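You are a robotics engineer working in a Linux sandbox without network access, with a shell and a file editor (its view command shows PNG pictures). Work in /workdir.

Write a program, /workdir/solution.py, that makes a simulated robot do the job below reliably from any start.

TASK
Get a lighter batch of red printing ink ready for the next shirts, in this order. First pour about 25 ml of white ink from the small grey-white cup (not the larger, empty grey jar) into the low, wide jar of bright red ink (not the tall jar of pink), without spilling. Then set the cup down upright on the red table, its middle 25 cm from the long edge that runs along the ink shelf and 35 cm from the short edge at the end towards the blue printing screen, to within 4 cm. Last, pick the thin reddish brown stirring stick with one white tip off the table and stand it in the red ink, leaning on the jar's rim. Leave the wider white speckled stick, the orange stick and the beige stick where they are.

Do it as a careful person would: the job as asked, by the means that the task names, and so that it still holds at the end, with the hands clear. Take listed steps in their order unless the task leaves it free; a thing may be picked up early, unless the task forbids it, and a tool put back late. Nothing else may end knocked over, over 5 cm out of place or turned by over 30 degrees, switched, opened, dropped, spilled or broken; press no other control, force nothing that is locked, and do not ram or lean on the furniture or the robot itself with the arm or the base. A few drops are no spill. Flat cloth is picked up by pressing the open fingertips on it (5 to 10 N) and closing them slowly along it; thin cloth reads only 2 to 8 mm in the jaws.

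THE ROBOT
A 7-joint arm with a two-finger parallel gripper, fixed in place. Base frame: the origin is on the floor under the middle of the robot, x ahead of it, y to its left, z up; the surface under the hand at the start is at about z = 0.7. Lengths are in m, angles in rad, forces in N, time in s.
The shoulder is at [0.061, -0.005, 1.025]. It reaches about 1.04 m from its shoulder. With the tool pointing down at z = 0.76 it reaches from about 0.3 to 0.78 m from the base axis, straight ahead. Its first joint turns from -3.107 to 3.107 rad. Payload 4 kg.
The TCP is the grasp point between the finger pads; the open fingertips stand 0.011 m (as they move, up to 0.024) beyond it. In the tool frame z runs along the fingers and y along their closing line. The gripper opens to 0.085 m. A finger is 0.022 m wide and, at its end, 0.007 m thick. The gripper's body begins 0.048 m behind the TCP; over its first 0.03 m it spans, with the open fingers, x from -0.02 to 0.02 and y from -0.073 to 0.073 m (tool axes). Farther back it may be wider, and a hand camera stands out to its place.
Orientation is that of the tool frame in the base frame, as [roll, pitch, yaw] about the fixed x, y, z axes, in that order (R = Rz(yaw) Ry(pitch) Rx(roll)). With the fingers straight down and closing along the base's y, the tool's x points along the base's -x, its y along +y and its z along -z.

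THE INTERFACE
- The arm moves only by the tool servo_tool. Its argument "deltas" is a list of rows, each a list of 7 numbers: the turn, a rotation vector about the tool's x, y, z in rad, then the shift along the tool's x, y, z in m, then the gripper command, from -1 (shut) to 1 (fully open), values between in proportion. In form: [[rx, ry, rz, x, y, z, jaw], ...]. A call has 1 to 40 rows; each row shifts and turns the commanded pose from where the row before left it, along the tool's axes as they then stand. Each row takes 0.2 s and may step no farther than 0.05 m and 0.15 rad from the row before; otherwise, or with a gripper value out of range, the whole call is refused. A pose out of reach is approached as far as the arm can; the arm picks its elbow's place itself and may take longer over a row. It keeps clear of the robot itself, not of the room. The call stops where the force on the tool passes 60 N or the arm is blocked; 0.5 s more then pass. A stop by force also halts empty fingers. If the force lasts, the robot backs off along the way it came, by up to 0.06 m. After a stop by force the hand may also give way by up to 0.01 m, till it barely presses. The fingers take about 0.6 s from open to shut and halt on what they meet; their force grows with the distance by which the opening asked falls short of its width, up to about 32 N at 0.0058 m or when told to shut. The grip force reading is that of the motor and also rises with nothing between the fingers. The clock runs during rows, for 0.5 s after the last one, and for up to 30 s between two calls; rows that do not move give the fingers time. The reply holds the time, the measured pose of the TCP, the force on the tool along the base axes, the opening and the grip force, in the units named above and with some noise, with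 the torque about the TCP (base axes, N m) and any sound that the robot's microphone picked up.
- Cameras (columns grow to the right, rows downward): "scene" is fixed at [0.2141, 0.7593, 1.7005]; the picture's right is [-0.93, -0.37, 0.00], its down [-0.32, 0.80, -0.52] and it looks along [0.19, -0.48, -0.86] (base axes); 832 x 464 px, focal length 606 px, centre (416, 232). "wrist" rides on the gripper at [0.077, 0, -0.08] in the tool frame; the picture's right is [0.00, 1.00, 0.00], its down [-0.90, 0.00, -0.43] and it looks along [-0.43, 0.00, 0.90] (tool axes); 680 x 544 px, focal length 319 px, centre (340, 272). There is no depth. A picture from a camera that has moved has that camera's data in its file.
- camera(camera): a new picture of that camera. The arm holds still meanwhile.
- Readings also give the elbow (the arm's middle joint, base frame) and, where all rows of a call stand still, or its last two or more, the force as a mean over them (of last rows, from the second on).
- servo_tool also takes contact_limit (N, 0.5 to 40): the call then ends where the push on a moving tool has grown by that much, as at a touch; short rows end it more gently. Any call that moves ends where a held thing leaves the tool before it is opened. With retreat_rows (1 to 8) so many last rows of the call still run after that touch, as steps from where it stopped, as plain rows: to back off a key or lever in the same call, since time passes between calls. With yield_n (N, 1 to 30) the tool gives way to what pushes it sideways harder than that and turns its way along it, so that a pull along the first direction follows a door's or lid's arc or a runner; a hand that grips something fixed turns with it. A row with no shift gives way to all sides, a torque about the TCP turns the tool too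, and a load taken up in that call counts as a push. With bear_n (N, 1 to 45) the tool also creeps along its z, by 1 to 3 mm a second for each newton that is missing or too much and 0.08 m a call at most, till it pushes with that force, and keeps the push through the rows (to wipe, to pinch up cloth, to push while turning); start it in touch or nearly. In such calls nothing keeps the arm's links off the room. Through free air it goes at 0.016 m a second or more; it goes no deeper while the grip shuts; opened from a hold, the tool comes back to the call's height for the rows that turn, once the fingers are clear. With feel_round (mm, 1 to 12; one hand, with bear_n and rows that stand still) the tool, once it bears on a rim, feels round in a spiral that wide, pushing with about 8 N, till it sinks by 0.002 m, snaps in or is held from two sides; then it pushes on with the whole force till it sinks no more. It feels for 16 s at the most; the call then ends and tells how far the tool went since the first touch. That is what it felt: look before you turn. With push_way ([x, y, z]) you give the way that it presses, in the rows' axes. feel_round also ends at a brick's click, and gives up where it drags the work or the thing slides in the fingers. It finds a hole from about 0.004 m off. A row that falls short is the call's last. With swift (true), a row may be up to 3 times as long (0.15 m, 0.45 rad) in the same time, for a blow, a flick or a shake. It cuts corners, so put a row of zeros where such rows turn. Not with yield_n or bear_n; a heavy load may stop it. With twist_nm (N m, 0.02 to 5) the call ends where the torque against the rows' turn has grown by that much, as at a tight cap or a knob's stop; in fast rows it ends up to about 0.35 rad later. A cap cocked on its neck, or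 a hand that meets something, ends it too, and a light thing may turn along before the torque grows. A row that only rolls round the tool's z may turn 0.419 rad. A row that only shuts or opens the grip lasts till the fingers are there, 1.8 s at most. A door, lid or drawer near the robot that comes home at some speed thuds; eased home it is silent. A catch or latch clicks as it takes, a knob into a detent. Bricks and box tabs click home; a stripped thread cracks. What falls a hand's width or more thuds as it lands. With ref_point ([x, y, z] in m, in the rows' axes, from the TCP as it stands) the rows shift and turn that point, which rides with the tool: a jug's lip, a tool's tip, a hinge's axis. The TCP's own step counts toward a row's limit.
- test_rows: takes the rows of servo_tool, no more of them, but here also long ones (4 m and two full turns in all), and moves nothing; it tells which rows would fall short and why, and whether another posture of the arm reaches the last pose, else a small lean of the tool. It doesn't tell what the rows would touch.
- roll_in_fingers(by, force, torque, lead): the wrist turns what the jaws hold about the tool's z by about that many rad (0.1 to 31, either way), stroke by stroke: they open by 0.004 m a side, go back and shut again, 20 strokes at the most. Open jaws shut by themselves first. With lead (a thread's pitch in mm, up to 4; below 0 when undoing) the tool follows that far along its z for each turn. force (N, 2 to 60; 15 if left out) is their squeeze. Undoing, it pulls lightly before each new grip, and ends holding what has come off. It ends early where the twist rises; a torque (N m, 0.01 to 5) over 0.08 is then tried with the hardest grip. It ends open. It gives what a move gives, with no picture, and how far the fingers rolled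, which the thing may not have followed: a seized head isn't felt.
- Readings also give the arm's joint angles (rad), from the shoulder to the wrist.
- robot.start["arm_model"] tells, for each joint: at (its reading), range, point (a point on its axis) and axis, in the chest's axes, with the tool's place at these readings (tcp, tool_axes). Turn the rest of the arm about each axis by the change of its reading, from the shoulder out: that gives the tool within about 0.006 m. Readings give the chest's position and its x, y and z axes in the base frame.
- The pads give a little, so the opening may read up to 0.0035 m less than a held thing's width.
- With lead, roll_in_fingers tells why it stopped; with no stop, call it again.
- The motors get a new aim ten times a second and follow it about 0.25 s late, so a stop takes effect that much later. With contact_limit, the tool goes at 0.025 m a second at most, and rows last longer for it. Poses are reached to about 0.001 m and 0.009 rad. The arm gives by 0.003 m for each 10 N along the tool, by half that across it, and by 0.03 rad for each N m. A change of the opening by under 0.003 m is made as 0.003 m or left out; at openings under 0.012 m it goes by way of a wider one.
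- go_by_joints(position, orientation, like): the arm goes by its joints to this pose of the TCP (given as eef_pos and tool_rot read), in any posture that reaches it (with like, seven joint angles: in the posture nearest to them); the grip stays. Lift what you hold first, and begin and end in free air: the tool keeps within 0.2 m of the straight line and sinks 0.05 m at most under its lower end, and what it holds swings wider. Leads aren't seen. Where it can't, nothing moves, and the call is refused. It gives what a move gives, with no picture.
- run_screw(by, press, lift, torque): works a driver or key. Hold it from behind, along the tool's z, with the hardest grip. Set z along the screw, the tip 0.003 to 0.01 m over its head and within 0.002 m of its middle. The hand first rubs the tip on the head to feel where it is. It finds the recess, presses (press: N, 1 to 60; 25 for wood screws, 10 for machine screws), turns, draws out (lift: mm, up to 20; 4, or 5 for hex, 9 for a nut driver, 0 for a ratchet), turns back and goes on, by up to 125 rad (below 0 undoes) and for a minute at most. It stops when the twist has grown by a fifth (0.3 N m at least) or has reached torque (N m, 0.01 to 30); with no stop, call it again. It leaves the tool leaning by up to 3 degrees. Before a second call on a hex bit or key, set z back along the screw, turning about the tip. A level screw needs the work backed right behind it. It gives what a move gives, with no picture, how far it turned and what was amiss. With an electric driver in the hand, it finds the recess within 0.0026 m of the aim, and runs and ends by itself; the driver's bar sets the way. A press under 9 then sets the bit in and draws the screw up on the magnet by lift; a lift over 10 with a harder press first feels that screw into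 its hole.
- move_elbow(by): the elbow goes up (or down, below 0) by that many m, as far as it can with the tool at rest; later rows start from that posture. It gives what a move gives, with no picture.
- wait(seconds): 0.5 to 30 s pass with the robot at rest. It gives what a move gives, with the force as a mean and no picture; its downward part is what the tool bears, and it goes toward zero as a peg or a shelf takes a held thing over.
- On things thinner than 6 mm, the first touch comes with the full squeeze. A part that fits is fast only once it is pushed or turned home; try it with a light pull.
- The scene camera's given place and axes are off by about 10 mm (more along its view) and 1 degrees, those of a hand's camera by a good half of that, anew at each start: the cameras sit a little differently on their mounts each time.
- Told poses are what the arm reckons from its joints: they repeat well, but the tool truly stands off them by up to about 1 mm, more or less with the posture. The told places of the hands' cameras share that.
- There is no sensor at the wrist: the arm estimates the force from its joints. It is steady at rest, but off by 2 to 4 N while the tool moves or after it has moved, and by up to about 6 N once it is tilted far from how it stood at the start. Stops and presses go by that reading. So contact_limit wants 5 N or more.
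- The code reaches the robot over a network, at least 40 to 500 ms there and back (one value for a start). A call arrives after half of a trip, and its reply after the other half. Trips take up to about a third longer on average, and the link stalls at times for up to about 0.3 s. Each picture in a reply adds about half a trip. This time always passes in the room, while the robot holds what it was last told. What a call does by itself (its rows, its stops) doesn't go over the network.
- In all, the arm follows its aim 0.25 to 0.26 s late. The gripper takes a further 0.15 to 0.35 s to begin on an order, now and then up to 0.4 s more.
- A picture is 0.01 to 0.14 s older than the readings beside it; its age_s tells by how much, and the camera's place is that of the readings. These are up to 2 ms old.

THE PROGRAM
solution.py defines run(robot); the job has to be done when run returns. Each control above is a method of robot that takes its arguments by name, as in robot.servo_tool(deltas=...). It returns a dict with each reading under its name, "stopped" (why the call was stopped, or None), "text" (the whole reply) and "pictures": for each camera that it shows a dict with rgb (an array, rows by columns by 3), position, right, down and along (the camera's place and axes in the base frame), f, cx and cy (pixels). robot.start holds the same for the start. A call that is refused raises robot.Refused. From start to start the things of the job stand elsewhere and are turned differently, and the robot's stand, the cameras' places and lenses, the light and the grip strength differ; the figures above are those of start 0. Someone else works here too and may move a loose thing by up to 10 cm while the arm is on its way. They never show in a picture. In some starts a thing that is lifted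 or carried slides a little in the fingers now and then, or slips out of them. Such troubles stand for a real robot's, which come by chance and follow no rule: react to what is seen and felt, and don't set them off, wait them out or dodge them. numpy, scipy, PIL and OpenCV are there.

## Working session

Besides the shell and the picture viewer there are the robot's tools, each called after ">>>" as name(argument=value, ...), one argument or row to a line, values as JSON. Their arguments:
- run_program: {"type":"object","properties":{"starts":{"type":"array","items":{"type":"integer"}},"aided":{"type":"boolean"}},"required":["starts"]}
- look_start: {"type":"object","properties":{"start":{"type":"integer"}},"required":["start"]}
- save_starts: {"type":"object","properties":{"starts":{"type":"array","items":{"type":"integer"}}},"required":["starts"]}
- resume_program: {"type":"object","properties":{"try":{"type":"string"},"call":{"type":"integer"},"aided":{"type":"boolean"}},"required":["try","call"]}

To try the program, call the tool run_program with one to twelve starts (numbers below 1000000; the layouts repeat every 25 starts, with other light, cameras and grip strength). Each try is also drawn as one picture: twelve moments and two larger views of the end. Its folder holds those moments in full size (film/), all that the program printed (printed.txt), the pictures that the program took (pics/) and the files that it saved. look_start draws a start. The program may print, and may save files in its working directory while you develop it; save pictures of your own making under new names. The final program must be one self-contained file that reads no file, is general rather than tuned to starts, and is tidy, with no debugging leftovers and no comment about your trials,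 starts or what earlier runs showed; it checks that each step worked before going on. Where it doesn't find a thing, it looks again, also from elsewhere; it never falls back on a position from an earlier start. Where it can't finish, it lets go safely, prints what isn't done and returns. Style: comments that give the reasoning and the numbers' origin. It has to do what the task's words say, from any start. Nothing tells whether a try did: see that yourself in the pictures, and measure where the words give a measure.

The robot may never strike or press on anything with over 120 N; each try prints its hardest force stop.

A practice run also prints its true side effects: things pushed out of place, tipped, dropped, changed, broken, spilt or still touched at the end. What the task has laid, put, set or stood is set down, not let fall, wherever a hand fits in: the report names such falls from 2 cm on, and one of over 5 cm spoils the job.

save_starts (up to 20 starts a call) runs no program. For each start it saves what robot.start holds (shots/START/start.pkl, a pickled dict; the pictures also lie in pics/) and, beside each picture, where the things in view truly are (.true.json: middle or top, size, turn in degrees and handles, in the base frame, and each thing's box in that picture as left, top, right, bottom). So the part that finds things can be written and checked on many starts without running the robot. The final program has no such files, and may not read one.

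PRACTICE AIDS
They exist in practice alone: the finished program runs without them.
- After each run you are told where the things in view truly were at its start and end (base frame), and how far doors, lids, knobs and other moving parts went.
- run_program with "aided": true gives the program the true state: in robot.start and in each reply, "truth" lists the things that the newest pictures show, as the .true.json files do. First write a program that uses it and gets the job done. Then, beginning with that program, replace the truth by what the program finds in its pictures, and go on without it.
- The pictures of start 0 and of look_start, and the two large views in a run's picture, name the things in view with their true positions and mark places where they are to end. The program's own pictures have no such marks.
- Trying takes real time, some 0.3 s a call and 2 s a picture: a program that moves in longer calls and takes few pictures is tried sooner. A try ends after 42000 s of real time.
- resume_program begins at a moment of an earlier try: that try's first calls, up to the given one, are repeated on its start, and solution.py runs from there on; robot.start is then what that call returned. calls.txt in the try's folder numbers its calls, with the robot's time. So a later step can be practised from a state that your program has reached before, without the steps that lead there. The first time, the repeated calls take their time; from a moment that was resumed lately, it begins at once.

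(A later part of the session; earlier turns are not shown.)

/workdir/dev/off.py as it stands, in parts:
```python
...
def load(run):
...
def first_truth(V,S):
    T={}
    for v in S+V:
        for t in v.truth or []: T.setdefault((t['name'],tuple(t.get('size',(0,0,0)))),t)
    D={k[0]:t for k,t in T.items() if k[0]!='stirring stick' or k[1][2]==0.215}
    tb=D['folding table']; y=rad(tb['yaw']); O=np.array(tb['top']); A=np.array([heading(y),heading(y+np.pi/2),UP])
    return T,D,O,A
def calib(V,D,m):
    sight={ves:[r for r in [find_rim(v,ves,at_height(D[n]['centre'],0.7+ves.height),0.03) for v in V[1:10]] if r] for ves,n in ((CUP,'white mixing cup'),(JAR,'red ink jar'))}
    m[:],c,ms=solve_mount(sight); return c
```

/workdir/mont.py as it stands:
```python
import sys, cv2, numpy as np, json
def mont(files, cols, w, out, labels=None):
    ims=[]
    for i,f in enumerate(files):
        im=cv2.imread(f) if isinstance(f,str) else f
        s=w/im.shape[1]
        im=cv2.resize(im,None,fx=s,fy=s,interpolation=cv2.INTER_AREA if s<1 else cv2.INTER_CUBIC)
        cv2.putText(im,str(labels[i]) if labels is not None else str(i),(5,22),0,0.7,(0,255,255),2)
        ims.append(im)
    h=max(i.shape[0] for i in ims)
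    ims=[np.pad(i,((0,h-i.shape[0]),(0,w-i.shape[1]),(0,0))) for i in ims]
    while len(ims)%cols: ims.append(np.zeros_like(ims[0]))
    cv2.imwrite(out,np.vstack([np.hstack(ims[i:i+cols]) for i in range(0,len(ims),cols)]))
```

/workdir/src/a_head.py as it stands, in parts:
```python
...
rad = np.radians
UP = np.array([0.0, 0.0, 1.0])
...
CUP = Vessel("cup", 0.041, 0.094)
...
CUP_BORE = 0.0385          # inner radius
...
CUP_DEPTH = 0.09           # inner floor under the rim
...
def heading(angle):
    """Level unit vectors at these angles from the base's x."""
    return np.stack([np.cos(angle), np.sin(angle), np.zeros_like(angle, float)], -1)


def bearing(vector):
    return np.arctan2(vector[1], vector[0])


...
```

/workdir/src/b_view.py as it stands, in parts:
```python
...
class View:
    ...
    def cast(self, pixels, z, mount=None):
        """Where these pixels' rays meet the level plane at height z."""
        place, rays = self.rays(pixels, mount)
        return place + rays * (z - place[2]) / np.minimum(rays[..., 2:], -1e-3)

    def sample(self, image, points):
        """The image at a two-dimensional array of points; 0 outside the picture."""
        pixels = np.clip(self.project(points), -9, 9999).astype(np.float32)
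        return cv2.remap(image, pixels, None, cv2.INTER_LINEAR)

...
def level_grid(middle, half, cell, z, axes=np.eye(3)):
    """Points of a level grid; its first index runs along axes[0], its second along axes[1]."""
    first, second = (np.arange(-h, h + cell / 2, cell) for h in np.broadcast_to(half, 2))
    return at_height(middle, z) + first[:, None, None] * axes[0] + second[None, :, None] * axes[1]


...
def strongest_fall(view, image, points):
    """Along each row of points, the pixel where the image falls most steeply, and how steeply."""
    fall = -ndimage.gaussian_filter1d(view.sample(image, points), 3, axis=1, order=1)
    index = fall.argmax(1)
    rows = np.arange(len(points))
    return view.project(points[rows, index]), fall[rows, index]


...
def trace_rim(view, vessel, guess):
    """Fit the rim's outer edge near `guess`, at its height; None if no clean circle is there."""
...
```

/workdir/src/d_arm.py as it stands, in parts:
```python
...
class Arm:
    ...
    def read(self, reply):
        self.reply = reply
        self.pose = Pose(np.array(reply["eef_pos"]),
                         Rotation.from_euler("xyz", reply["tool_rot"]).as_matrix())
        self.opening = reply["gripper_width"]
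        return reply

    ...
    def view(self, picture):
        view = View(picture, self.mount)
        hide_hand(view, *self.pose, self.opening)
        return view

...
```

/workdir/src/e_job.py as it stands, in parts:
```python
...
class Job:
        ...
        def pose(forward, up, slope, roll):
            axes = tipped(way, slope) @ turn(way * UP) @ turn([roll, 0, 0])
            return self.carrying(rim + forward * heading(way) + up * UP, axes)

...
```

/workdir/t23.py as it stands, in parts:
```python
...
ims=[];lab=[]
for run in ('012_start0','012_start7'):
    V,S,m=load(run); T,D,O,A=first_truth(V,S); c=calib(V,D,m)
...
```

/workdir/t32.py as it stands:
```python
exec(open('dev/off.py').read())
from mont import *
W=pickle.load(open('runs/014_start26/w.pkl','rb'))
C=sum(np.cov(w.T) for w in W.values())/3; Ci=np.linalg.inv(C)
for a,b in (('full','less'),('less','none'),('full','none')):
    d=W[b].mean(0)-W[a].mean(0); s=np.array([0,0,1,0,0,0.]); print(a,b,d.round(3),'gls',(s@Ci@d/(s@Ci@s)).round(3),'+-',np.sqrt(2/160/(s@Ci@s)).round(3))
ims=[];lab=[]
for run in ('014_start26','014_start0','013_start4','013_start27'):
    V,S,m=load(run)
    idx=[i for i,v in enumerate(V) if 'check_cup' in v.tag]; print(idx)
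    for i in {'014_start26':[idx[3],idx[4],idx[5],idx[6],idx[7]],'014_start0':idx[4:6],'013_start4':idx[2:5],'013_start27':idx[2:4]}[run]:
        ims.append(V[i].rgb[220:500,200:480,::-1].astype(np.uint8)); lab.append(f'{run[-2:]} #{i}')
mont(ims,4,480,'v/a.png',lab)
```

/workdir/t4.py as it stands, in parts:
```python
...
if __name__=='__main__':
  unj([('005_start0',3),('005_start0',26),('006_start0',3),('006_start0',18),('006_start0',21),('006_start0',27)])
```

View /workdir/v/a.png

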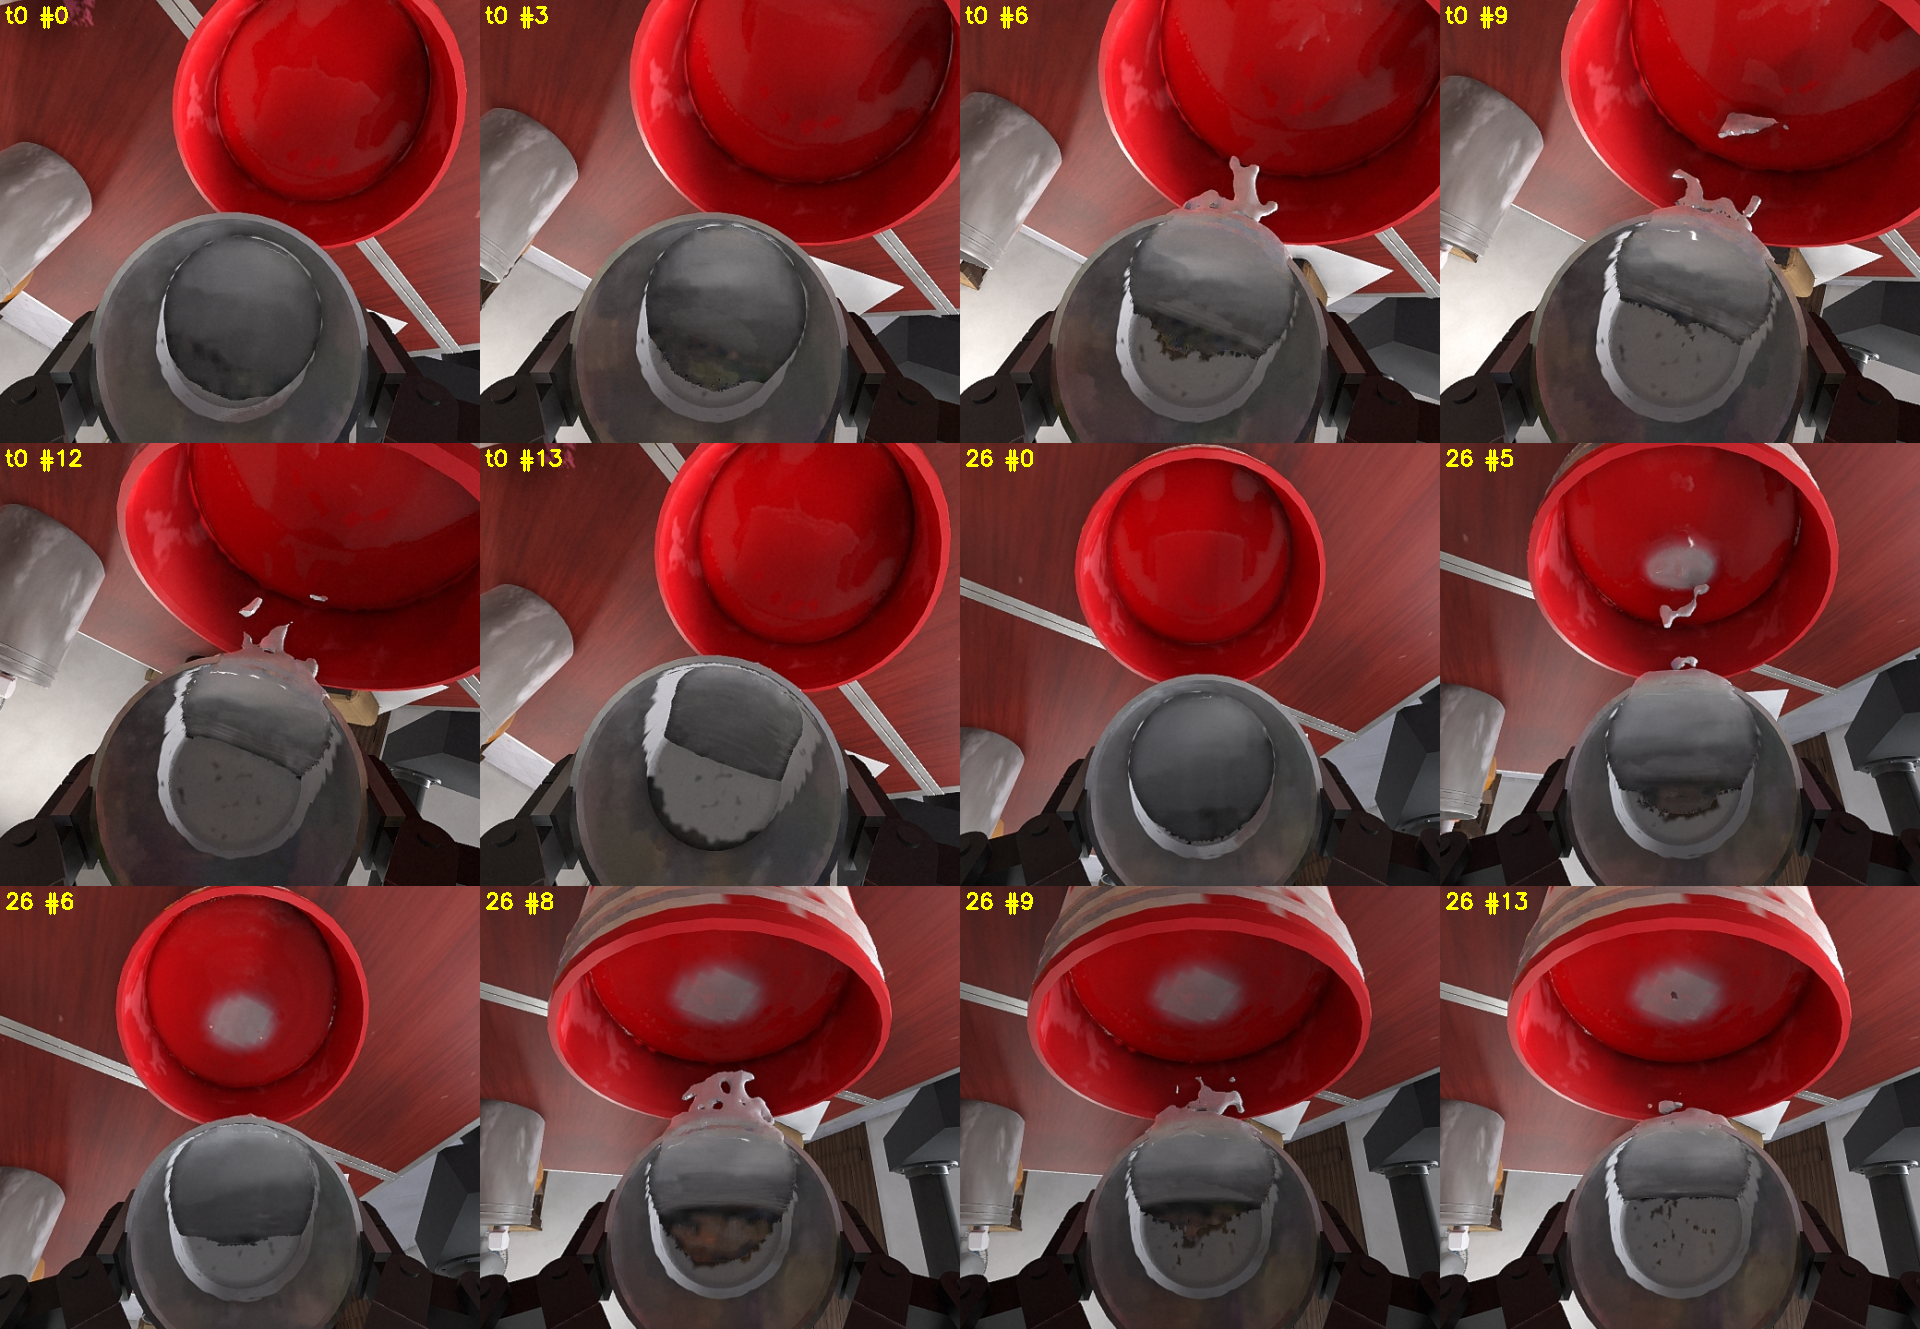

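```bash
cd /workdir && sed -i "s/\[idx\[3\],idx\[4\],idx\[5\],idx\[6\],idx\[7\]\]/idx[3:8]/" t32.py && python3 t32.py | tail -4
```

```text
[15, 16, 17, 19, 30, 31, 43, 44, 45]
[15, 16, 17, 19, 37, 54, 71, 88, 105, 123, 140]
[16, 17, 18, 35, 36, 37, 38]
[15, 16, 17, 36, 37, 38, 39]
```

View /workdir/v/a.png

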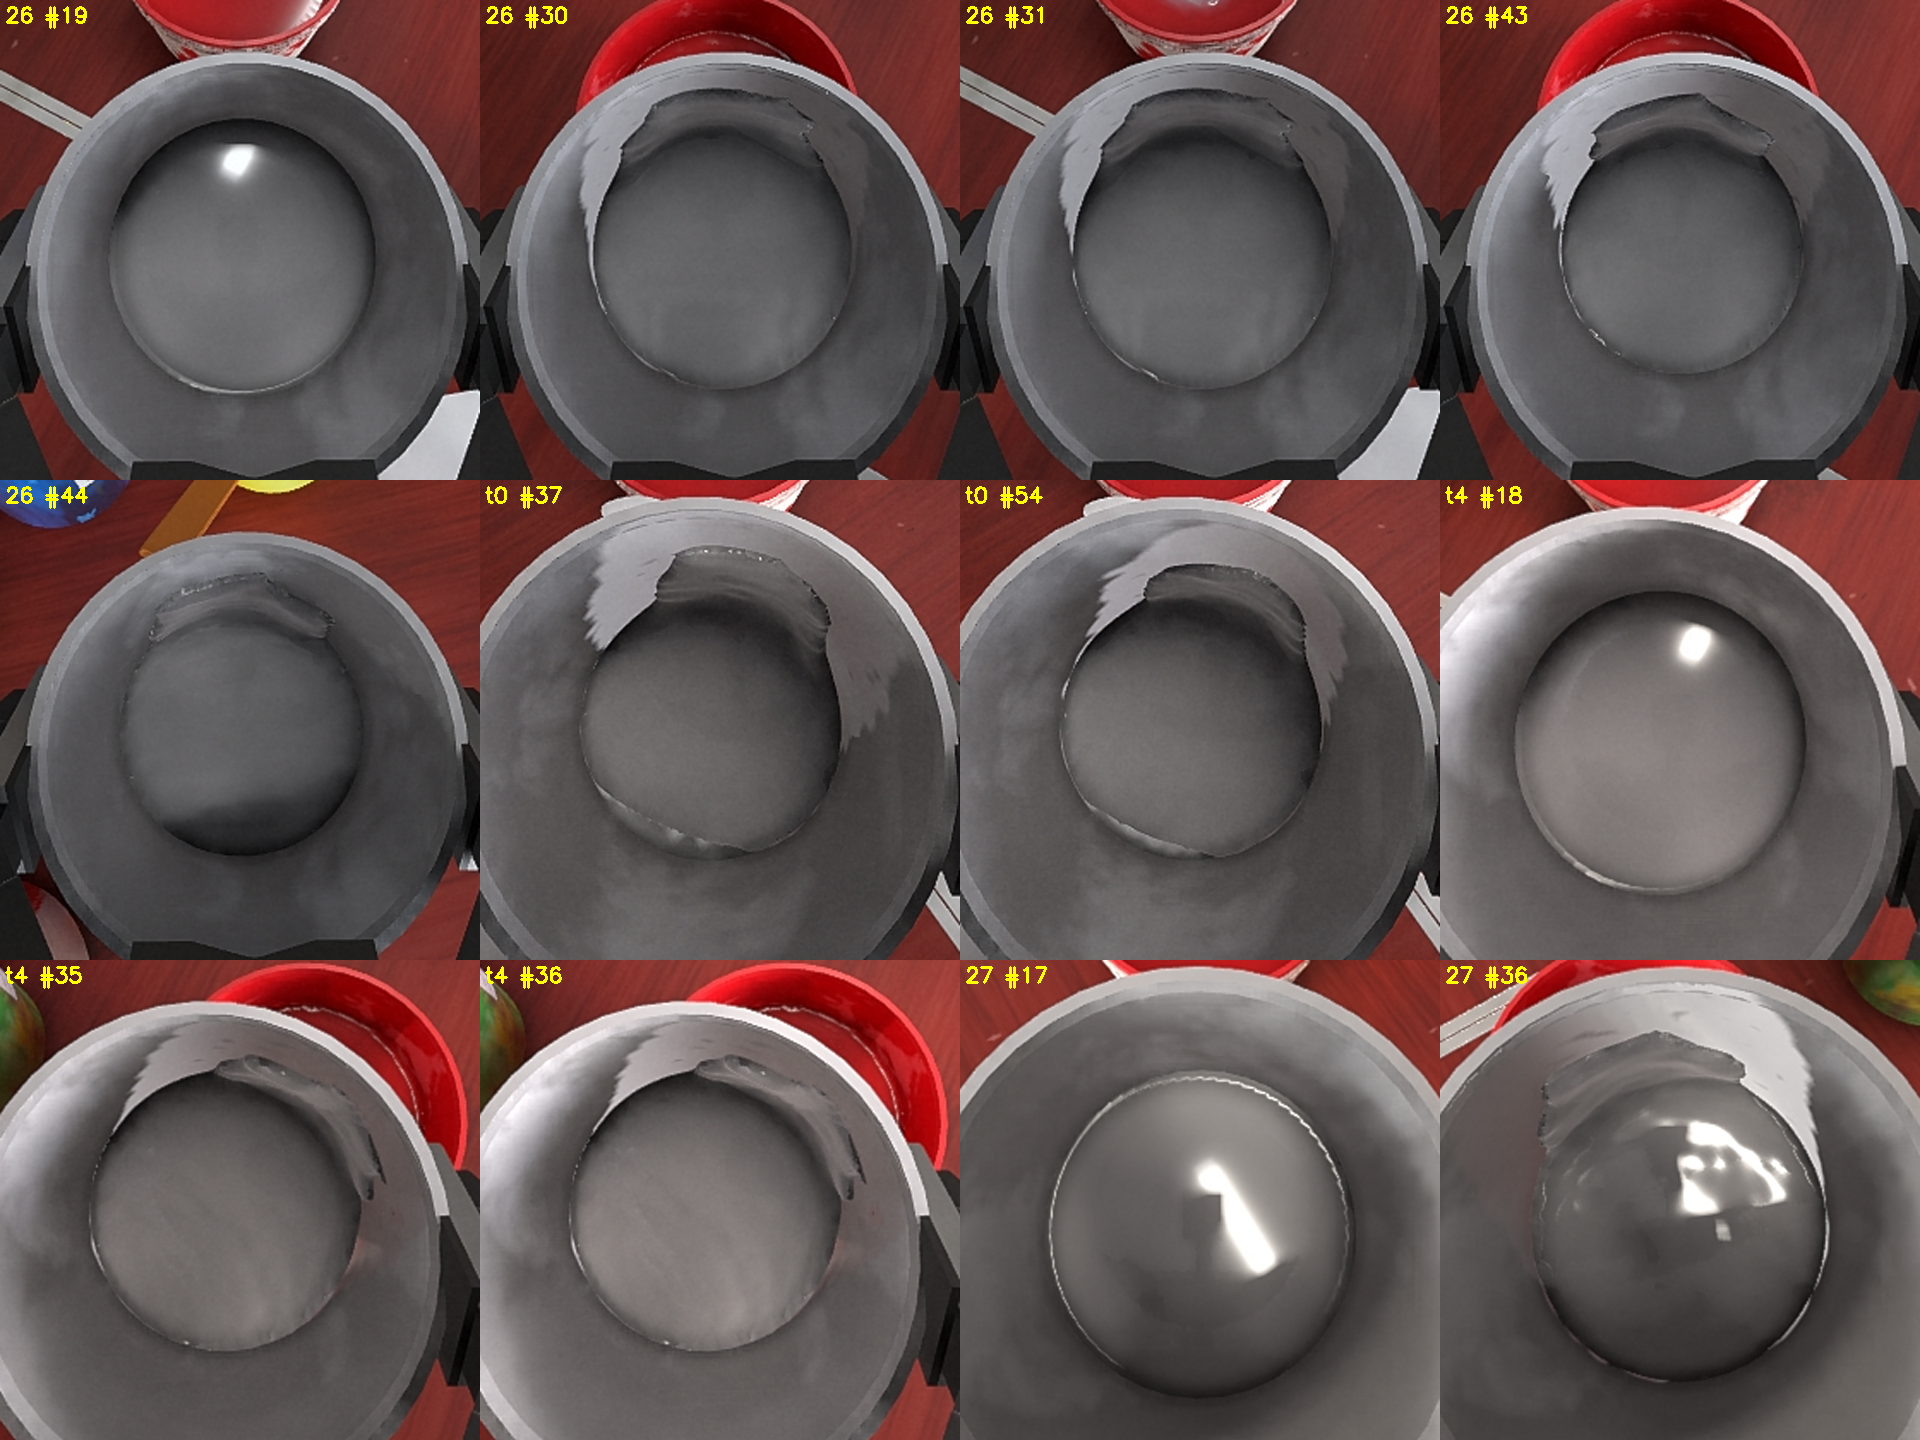

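```bash
cd /workdir && cat > dev/cuplevel.py <<'E'
def cup_level(view, rim, front, skip=75, full=False):
    outward = heading(front + rad(np.arange(skip, 361 - skip, 3.0)))
    image = np.log(cv2.GaussianBlur(view.rgb.mean(-1), (0, 0), 1) + 20)
    def strength(depth):
        middles = level_grid(rim, 0.008, 0.0005, rim[2] - depth).reshape(-1, 1, 3)
        a,b,c=(view.sample(image, middles + (CUP_BORE + k) * outward) for k in (-0.0012,0,0.0012))
        score = np.tanh((c-b) / 0.05).mean(1)+np.tanh((a-b) / 0.05).mean(1)
        return score.max(), middles[score.argmax(), 0]
    s, middle = max(map(strength, np.arange(0.045, CUP_DEPTH, 0.0005)), key=lambda e: e[0])
    points = middle + (CUP_BORE + np.linspace(-0.0012, 0.0018, 31))[:, None] * outward[:, None]
    pixels, _ = strongest_fall(view, -image, points)
    def misses(c): return np.linalg.norm((view.cast(pixels, c[2]) - c)[:, :2], axis=1) - CUP_BORE
    middle = least_squares(misses, middle, loss="cauchy", f_scale=0.0002, x_scale=0.001).x
    ml=1e6 * np.pi * CUP_BORE ** 2 * (CUP_DEPTH - rim[2] + middle[2])
    return (ml, np.mean(abs(misses(middle)) < 0.0004), s, pixels, middle) if full else ml
def held_rim(v):
    guess=v.tool.place+0.017*UP
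    for drop in (0,0.006,0.012,0.018,-0.005):
        f=trace_rim(v,CUP,guess-drop*UP)
        if f: cam=v.pose()[0]; return cam+(f.middle-cam)*CUP.radius/f.radius
E
cat > t33.py <<'E'
exec(open('dev/off.py').read()); exec(open('dev/cuplevel.py').read())
from mont import *
V,S,m=load('006_start0'); ims=[];lab=[]
for i,v in enumerate(V):
    if any(k in v.tag for k in ('lifted','before','after')):
        rim=held_rim(v); r=cup_level(v,rim,bearing(v.tool.axes[:,0]),full=True); print(i,v.tag,round(r[0],1),round(r[1],2),round(r[2],2),((r[4]-rim)*1e3).round(1))
        im=cv2.resize(v.rgb[230:510,200:480,::-1].astype(np.uint8),None,fx=1.4,fy=1.4)
        for p in r[3]: cv2.circle(im,tuple(((p-[200,230]+0.5)*1.4).astype(int).tolist()),1,(0,255,0),-1)
        ims.append(im); lab.append(v.tag)
mont(ims,5,392,'v/a.png',lab)
for run,sd in (('014_start26',0),('013_start4',-40),('013_start27',20),('012_start0',0),('012_start7',-20)):
    V,S,m=load(run); T,D,O,A=first_truth(V,S); calib(V,D,m); o=[]
    for i,v in enumerate(V):
        if 'check_cup' in v.tag:
            r=cup_level(v,held_rim(v),bearing(v.tool.axes[:,0])+rad(sd),full=True); o.append((i,round(r[0]),round(r[1],1)))
    print(run,str(o).replace('np.float64',''))
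E
python3 t33.py
```

```text
1 cam lifted 144.4 0.77 1.75 [  0.5   1.1 -59. ]
2 cam before 150.8 0.73 1.62 [ -0.6   0.7 -57.6]
5 cam after 64 173.3 0.72 1.44 [  2.7  -1.6 -52.8]
8 cam after 68 168.5 0.73 1.35 [  2.2  -1.2 -53.8]
11 cam after 70 173.7 0.69 1.53 [  2.3  -1.5 -52.7]
14 cam after 72 175.5 0.77 1.48 [  2.9  -1.8 -52.3]
17 cam after 74 171.6 0.79 1.47 [  2.6  -2.  -53.1]
20 cam after 76 154.8 0.83 1.49 [  3.   -2.1 -56.8]
23 cam after 78 158.9 0.8 1.54 [  3.6  -2.5 -55.9]
26 cam after 82 142.0 0.87 1.47 [  3.9  -2.5 -59.5]
014_start26 [(15, 169, (0.9)), (16, 169, (0.9)), (17, 163, (0.8)), (19, 167, (0.8)), (30, 182, (0.8)), (31, 154, (0.7)), (43, 123, (0.8)), (44, 89, (0.8)), (45, 91, (0.8))]
013_start4 [(16, 153, (0.8)), (17, 155, (0.8)), (18, 145, (0.8)), (35, 146, (0.8)), (36, 149, (0.9)), (37, 129, (0.8)), (38, 132, (0.8))]
013_start27 [(15, 144, (0.8)), (16, 144, (0.9)), (17, 136, (0.8)), (36, 87, (0.9)), (37, 86, (0.9)), (38, 87, (0.8)), (39, 87, (0.8))]
012_start0 [(15, 155, (0.8)), (16, 156, (0.8)), (17, 152, (0.8)), (19, 152, (0.8)), (21, 163, (0.8)), (22, 163, (0.7)), (25, 128, (0.8)), (26, 128, (0.8)), (27, 128, (0.8)), (30, 73, (0.8)), (31, 74, (0.8)), (32, 102, (0.8)), (33, 75, (0.8)), (34, 75, (0.8))]
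012_start7 [(15, 166, (0.9)), (16, 160, (0.8)), (17, 160, (0.7)), (19, 166, (0.8)), (21, 185, (0.8)), (22, 185, (0.7)), (25, 74, (0.8)), (26, 74, (0.7)), (27, 127, (0.8)), (30, 112, (0.7)), (31, 110, (0.8)), (32, 113, (0.7)), (33, 79, (0.8)), (34, 80, (0.8))]
```

```bash
cd /workdir && ls && wc -l src/*.py dev/wrap.py && cat mk.sh && cat src/a_head.py src/b_view.py
```

```text
__pycache__
dev
mk.sh
mont.py
pics
runs
shots
show.py
solution.py
src
start0
t1.py
t10.py
t11.py
t12.py
t13.py
t14.py
t15.py
t16.py
t17.py
t18.py
t19.py
t2.py
t20.py
t21.py
t22.py
t23.py
t24.py
t25.py
t26.py
t27.py
t28.py
t29.py
t3.py
t30.py
t31.py
t32.py
t33.py
t4.py
t5.py
t6.py
t7.py
t8.py
t9.py
tr.py
v
  115 src/a_head.py
  301 src/b_view.py
  179 src/c_sense.py
  127 src/d_arm.py
  534 src/e_job.py
   75 dev/wrap.py
 1331 total
#!/bin/bash
# mk.sh [extra dev files]: build solution.py
cd /workdir; cat src/*.py "$@" > solution.py; python -m py_compile solution.py && wc -l solution.py
"""Pour 25 ml of white ink into the red ink, set the cup down, stand the stick in the jar.

All things are found with the hand camera. Its mounting error is solved for from several
views of the two rims, because the open jaws clear the cup by only 2 mm a side.
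Lengths are in m, in the base frame, unless a name or comment says otherwise.
"""
from collections import namedtuple
from functools import cached_property

import cv2
import numpy as np
from scipy import ndimage
from scipy.optimize import least_squares
from scipy.spatial.transform import Rotation

rad = np.radians
UP = np.array([0.0, 0.0, 1.0])

# From the task's words.
TABLE_Z = 0.70
DOSE_ML = 25.0
FROM_SHELF_EDGE = 0.25
FROM_SCREEN_EDGE = 0.35

# The things' own measures: outer radius of the rim and its height over the table.
Vessel = namedtuple("Vessel", "name radius height")
CUP = Vessel("cup", 0.041, 0.094)
JAR = Vessel("red jar", 0.057, 0.085)
CUP_BORE = 0.0385          # inner radius
JAR_BORE = 0.053           # inner radius at the rim
JAR_TAPER = 0.09           # what that shrinks by for each m of depth
JAR_FLOOR = 0.004          # inner floor over the table
CUP_DEPTH = 0.09           # inner floor under the rim
STICK_LENGTH = 0.215
STICK_TIP = 0.085          # length of its white part
STICK_WIDTH = 0.011
STICK_THICKNESS = 0.004
TABLE_TRIM = 0.012         # pale metal strip round the red top
TABLE_HANDLE = 0.013       # the carrying handle widens the outline at a short edge

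Pose = namedtuple("Pose", "place axes")      # axes: a frame's x, y and z as columns


class Retry(Exception):
    """A step went wrong in a way that a fresh look and another go may mend."""


class GiveUp(Exception):
    """A step cannot be finished; the message says why."""


def unit(vector):
    return vector / np.linalg.norm(vector)


def heading(angle):
    """Level unit vectors at these angles from the base's x."""
    return np.stack([np.cos(angle), np.sin(angle), np.zeros_like(angle, float)], -1)


def bearing(vector):
    return np.arctan2(vector[1], vector[0])


def wrap(angle):
    return (angle + np.pi) % (2 * np.pi) - np.pi


def at_height(point, z):
    return np.array([point[0], point[1], z])


def level_distance(a, b):
    return np.hypot(a[0] - b[0], a[1] - b[1])


def tool_axes(way, lean):
    """Tool axes with the camera's side towards `way`, the fingers swung that way by `lean`."""
    x = np.cos(lean) * heading(way) + np.sin(lean) * UP
    z = np.sin(lean) * heading(way) - np.cos(lean) * UP
    return np.column_stack([x, np.cross(z, x), z])


def turn(rotation_vector):
    return Rotation.from_rotvec(rotation_vector).as_matrix()


def tipped(towards, angle):
    """The turn that tips an upright thing over towards this bearing."""
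    return turn(angle * heading(towards + np.pi / 2))


def shifted(pose, shift):
    return Pose(pose.place + shift, pose.axes)


def raised(pose, z):
    return Pose(at_height(pose.place, max(pose.place[2], z)), pose.axes)


def relative(pose, frame):
    """`pose` as seen from `frame`."""
    return Pose((pose.place - frame.place) @ frame.axes, frame.axes.T @ pose.axes)


def between(poses, step, angle):
    """The path through these poses, after the first, in steps of at most this length and angle."""
    path = []
    for start, end in zip(poses, poses[1:]):
        shift = end.place - start.place
        twist = Rotation.from_matrix(end.axes @ start.axes.T).as_rotvec()
        count = int(max(np.linalg.norm(shift) / step, np.linalg.norm(twist) / angle) - 1e-6) + 1
        path += [Pose(start.place + share * shift, turn(share * twist) @ start.axes)
                 for share in np.arange(1, count + 1) / count]
    return path
# ---------------------------------------------------------------- pictures

class View:
    """One picture with its camera. `mount` is the camera's error (shift and turn in its own
    axes); hand views share one array, so a better estimate improves the earlier ones too."""

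    def __init__(self, picture, mount):
        self.rgb = np.asarray(picture["rgb"], np.float32)
        self.told_place = np.array(picture["position"], float)
        axes = np.column_stack([picture["right"], picture["down"], picture["along"]])
        self.told_axes = Rotation.from_matrix(axes).as_matrix()
        self.focal = picture["f"]
        self.middle = np.array([picture["cx"], picture["cy"]]) - 0.5
        self.mount = mount
        self.open = np.ones(self.rgb.shape[:2], np.float32)   # 0 where the hand is in the way

    def pose(self, mount=None):
        mount = self.mount if mount is None else mount
        return (self.told_place + self.told_axes @ mount[:3],
                self.told_axes @ Rotation.from_rotvec(mount[3:]).as_matrix())

    def project(self, points):
        place, axes = self.pose()
        local = (points - place) @ axes
        return self.middle + self.focal * local[..., :2] / np.maximum(local[..., 2:], 1e-3)

    def rays(self, pixels, mount=None):
        place, axes = self.pose(mount)
        flat = (pixels - self.middle) / self.focal
        return place, np.concatenate([flat, np.ones_like(flat[..., :1])], -1) @ axes.T

    def cast(self, pixels, z, mount=None):
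        """Where these pixels' rays meet the level plane at height z."""
        place, rays = self.rays(pixels, mount)
        return place + rays * (z - place[2]) / np.minimum(rays[..., 2:], -1e-3)

    def sample(self, image, points):
        """The image at a two-dimensional array of points; 0 outside the picture."""
        pixels = np.clip(self.project(points), -9, 9999).astype(np.float32)
        return cv2.remap(image, pixels, None, cv2.INTER_LINEAR)

    def sees(self, points):
        return self.sample(self.open, points) > 0.99

    def hide(self, points):
        """Mark the outline of these points as covered."""
        pixels = np.clip(self.project(points), -3000, 3000).astype(np.int32)
        cv2.fillConvexPoly(self.open, cv2.convexHull(pixels), 0)

    @cached_property
    def tints(self):
        """Redness and yellowness as logarithms of colour ratios, which shade leaves alone."""
        red, green, blue = np.log(cv2.GaussianBlur(self.rgb, (0, 0), 0.7) + 1).transpose(2, 0, 1)
        return red - (green + blue) / 2, green - blue

    def table_mask(self):
        # The red top has redness 0.6 to 1.25 (less in glare) and yellowness near 0.13 of that.
        # Red ink is far redder, pink has negative yellowness, wood and orange have much more.
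        redness, yellowness = self.tints
        excess = yellowness - 0.13 * redness
        mask = (redness > 0.35) & (redness < 1.45) & (excess > -0.1) & (excess < 0.2)
        return (mask & (self.rgb[..., 0] > 40)).astype(np.float32)


def level_grid(middle, half, cell, z, axes=np.eye(3)):
    """Points of a level grid; its first index runs along axes[0], its second along axes[1]."""
    first, second = (np.arange(-h, h + cell / 2, cell) for h in np.broadcast_to(half, 2))
    return at_height(middle, z) + first[:, None, None] * axes[0] + second[None, :, None] * axes[1]


def disk(radius):
    return cv2.getStructuringElement(cv2.MORPH_ELLIPSE, (2 * radius + 1, 2 * radius + 1))


def correlate(image, kernel):
    return cv2.filter2D(image.astype(np.float32), -1, kernel.astype(np.float32),
                        borderType=cv2.BORDER_CONSTANT)


# ---------------------------------------------------------------- the table

class Table:
    """The red top as a rectangle. axes[0] runs along it, axes[1] across it away from the robot."""

    def __init__(self, views):
        cell = 0.005
        grid = level_grid(np.zeros(2), 1.3, cell, TABLE_Z)
        red, outline = np.zeros((2, *grid.shape[:2]), bool)
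        for view in views:
            # In one picture the trim parts the top from other reddish things, which are
            # narrower than 7 cm or cover less than 20 by 20 cm.
            mask = (view.sample(view.table_mask(), grid) > 0.5).astype(np.uint8)
            labels, _ = ndimage.label(cv2.morphologyEx(mask, cv2.MORPH_OPEN, disk(7)))
            top = (labels > 0) & (np.bincount(labels.ravel())[labels] * cell ** 2 > 0.04)
            red |= top
            outline |= top & ~ndimage.binary_erosion(top) & ndimage.binary_erosion(view.sees(grid), disk(3))
        if not red.any():
            raise Retry("the red table is not in view")
        points = grid[red]

        def sharpness(angle):
            """Seen along the table's edges, the outline's points pile up."""
            offsets = grid[outline] @ heading(angle + np.array([0, np.pi / 2])).T
            piles = [np.histogram(each, np.arange(-2, 2, 0.001))[0].astype(float) for each in offsets.T]
            return (ndimage.gaussian_filter1d(piles, 4) ** 2).sum()

        def spans(angle):
            low, high = np.percentile(points @ heading(angle + np.array([0, np.pi / 2])).T,
                                      [0.2, 99.8], axis=0)
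            return low - TABLE_TRIM, high + TABLE_TRIM

        angle = max(rad(np.arange(0, 90, 0.25)), key=sharpness)
        low, high = spans(angle)
        if (high - low)[1] > (high - low)[0]:
            angle += np.pi / 2
        if points.mean(0) @ heading(angle + np.pi / 2) < 0:
            angle += np.pi
        low, high = spans(angle)
        self.axes = heading(angle + np.array([0, np.pi / 2]))
        self.middle = at_height((low + high) / 2 @ self.axes, TABLE_Z)
        self.half = (high - low) / 2
        self.direction = bearing(np.median(points, axis=0))

    def point(self, along, across):
        return self.middle + along * self.axes[0] + across * self.axes[1]

    def settle_edge(self, views, axis, side):
        """Move one edge to where red gives way to the pale trim; False if no view shows that."""
        outward, sideways = side * self.axes[axis], self.axes[1 - axis]
        cell, reach = 0.002, 0.12
        grid = level_grid(self.middle + self.half[axis] * outward,
                          (reach, self.half[1 - axis] - 0.06), cell, TABLE_Z, (outward, sideways))
        steps = np.zeros(grid.shape[:2], bool)
        for view in views:
            red = view.sample(view.table_mask(), grid) > 0.5
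            pale = view.sees(grid) & (view.sample(view.tints[0], grid) < 0.25)
            green = view.sample(view.rgb[..., 1], grid)
            steps[3:-2] |= red[:-5] & red[2:-3] & ~red[3:-2] & pale[5:] & (green[5:] > 1.3 * green[:-5])
        length = ndimage.maximum_filter1d(steps, 3, axis=0).sum(1) * cell
        if length.max() < 0.15:        # a jar's outline never runs straight for that long
            return False
        shift = length.argmax() * cell - reach + TABLE_TRIM
        self.half[axis] += shift / 2
        self.middle = self.middle + outward * shift / 2
        return True

    def screen_end(self, views):
        """+1 or -1: the end of axes[0] with the printing screen, a large even patch of sky
        blue (the blue jar is darker, the floor greyer, the rags are ragged); 0 if unseen."""
        best, end = 0, 0
        for view in views:
            redness, yellowness = view.tints
            green = view.rgb[..., 1]
            rough = cv2.blur(abs(green - cv2.GaussianBlur(green, (0, 0), 2)), (7, 7))
            blue = (redness < -0.18) & (redness > -0.8) & (yellowness < -0.08) & (yellowness > -0.4)
            blue = (blue & (green > 70) & (rough < 3)).astype(np.uint8)
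            labels, count = ndimage.label(cv2.morphologyEx(blue, cv2.MORPH_OPEN, disk(5)))
            for label in range(1, count + 1):
                pixels = np.argwhere(labels == label)[:, ::-1]
                along = (view.cast(pixels.mean(0), TABLE_Z) - self.middle) @ self.axes[0]
                if len(pixels) > max(best, 600) and abs(along) > self.half[0]:
                    best, end = len(pixels), int(np.sign(along))
        return end


# ---------------------------------------------------------------- rims

def rim_scores(view, vessel, grid, cell):
    """For each grid point, how well the vessel's mouth fits there (0 to 1), and the share of
    its rim that is in sight. It needs edges along a ring of its radius, and its colour inside."""
    patch = np.log(view.sample(view.rgb, grid) + 30)
    seen = cv2.erode(view.sees(grid).astype(np.uint8), disk(1))
    first, second = (ndimage.gaussian_filter(patch, (1, 1, 0), order=order)
                     for order in ((1, 0, 0), (0, 1, 0)))
    # Doubling the edge's angle makes light-to-dark and dark-to-light count alike.
    twice = ((first + 1j * second) ** 2).sum(-1) / ((first ** 2 + second ** 2).sum(-1) + 0.03 ** 2)
    reach = int(vessel.radius / cell) + 3
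    steps = np.arange(-reach, reach + 1) * cell
    offsets = steps[:, None] + 1j * steps[None]
    ring = np.exp(-0.5 * ((abs(offsets) - vessel.radius) / 0.0015) ** 2)
    ring /= ring.sum()
    share = correlate(seen, ring)
    edges = (correlate(twice.real * seen, ring * np.cos(2 * np.angle(offsets)))
             + correlate(twice.imag * seen, ring * np.sin(2 * np.angle(offsets))))

    inside = abs(offsets) < vessel.radius - 0.004

    def part(colour):
        return (correlate(view.sample(colour.astype(np.float32), grid) * seen, inside)
                / (correlate(seen, inside) + 1))

    redness, yellowness = view.tints
    if vessel is CUP:
        colour = part((abs(redness) < 0.2) & (abs(yellowness) < 0.15) & (view.rgb[..., 1] > 45)) ** 2
    else:
        # Glare and white ink may bleach much of the red ink. The jar's inner wall has a
        # redness over 2.1, which nothing in the pink jar reaches.
        red = yellowness < 0.12
        colour = (np.minimum(part(red & (redness > 1.2)) / 0.35, 1)
                  * np.minimum(0.4 + part(red & (redness > 2.1)) / 0.1, 1))
    return np.clip(edges, 0, 1) / np.maximum(share, 0.5) * colour, share


def rim_candidates(views, vessel, middle, half, axes=np.eye(3)):
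    """Likely places of the rim's middle, best first. Only at its true height do views agree."""
    cell = 0.002
    grid = level_grid(middle, np.add(half, vessel.radius), cell, TABLE_Z + vessel.height, axes)
    total, weight = 0, 0.3
    for view in views:
        score, share = rim_scores(view, vessel, grid, cell)
        # Until the camera's mounting error is known, views may disagree by about 1 cm.
        slack = disk(5 if len(views) > 1 else 0)
        total, weight = total + cv2.dilate(score, slack) * (share > 0.6), weight + (share > 0.6)
    score = cv2.GaussianBlur((total / weight).astype(np.float32), (0, 0), 2 if len(views) > 1 else 0.5)
    peaks = np.argwhere((score == ndimage.maximum_filter(score, 41)) & (score > 0.15))
    return [(score[i, j], grid[i, j]) for i, j in sorted(peaks, key=lambda p: -score[tuple(p)])[:3]]


def rim_contrast(view, vessel):
    """An image in which the rim is brighter than whatever lies behind it."""
    red, green, blue = view.rgb.transpose(2, 0, 1)
    return (green + blue) / 2 if vessel is CUP else red - green / 2


def strongest_fall(view, image, points):
    """Along each row of points, the pixel where the image falls most steeply, and how steeply."""
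    fall = -ndimage.gaussian_filter1d(view.sample(image, points), 3, axis=1, order=1)
    index = fall.argmax(1)
    rows = np.arange(len(points))
    return view.project(points[rows, index]), fall[rows, index]


Rim = namedtuple("Rim", "view pixels middle radius")


def trace_rim(view, vessel, guess):
    """Fit the rim's outer edge near `guess`, at its height; None if no clean circle is there."""
    circle = np.array([guess[0], guess[1], vessel.radius])
    for width in (0.006, 0.003):
        middle = at_height(circle, guess[2])
        outward = heading(rad(np.arange(0, 360, 3.0)))
        # Where the camera looks at the outer wall, the rim has no clean outline.
        outward = outward[outward @ (view.pose()[0] - middle) < vessel.radius + 0.01]
        points = middle + (circle[2] + np.linspace(-width, width, 61))[:, None] * outward[:, None]
        points = points[view.sees(points).all(1)]
        if len(points) < 35:
            return None
        pixels, _ = strongest_fall(view, rim_contrast(view, vessel), points)
        found = view.cast(pixels, guess[2])[:, :2]

        def misses(c):
            return np.append(np.linalg.norm(found - c[:2], axis=1) - c[2], c[2] - vessel.radius)

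        circle = least_squares(misses, circle, loss="cauchy", f_scale=0.0005).x
    good = abs(misses(circle)[:-1]) < 0.0008
    if good.mean() < 0.6 or abs(circle[2] / vessel.radius - 1) > 0.1:
        return None
    return Rim(view, pixels[good], at_height(circle, guess[2]), circle[2])


def find_rim(view, vessel, near, half=0.13):
    """The rim within `half` of `near`; the default covers a thing that was moved by 10 cm."""
    for score, place in rim_candidates([view], vessel, near, half):
        rim = trace_rim(view, vessel, at_height(place, near[2])) if score > 0.25 else None
        if rim:
            return rim
    return None


def solve_mount(sightings):
    """The hand camera's mounting error, from each vessel's rims as seen from several sides.
    Returns it, and for each vessel its rim's middle and the median miss of each sighting."""
    def misses(x):
        return {vessel: [np.linalg.norm((rim.view.cast(rim.pixels, c[2], x[:6]) - c[:3])[:, :2], axis=1) - c[3]
                         for rim in rims]
                for (vessel, rims), c in zip(sightings.items(), x[6:].reshape(-1, 4))}

    start = np.concatenate([np.zeros(6)] + [[*rims[-1].middle[:2], TABLE_Z + vessel.height, vessel.radius]
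                                            for vessel, rims in sightings.items()])
    # The told error is some 6 mm and 0.6 degrees; an edge point is good to about 0.4 mm.
    spread = np.array([0.006] * 3 + [0.012] * 3 + [1, 1, 0.0003, 0.001] * len(sightings))
    x = least_squares(lambda x: np.concatenate(sum(misses(x).values(), []) + [0.0004 * (x - start) / spread]),
                      start, loss="soft_l1", f_scale=0.0004, x_scale=0.001).x
    return (x[:6], dict(zip(sightings, x[6:].reshape(-1, 4)[:, :3])),
            {vessel: [np.median(abs(m)) for m in each] for vessel, each in misses(x).items()})


def hide_hand(view, place, axes, opening):
    """Mark the fingers and the palm in a hand view, from the gripper's told measures."""
    def box(half_x, ys, z):
        return [(x, y, z) for x in (-half_x, half_x) for y in ys]

    tip = 0.026 - 0.15 * opening
    parts = [box(0.023, (-0.075, 0.075), -0.046) + box(0.023, (-0.075, 0.075), -0.06)]
    for side in (-1, 1):
        parts.append(box(0.013, side * (opening / 2 + np.array([-0.002, 0.01])), tip)
                     + box(0.021, side * (opening / 2 + np.array([-0.008, 0.035])), -0.04))
    for part in parts:
        view.hide(place + np.array(part) @ axes.T)
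```

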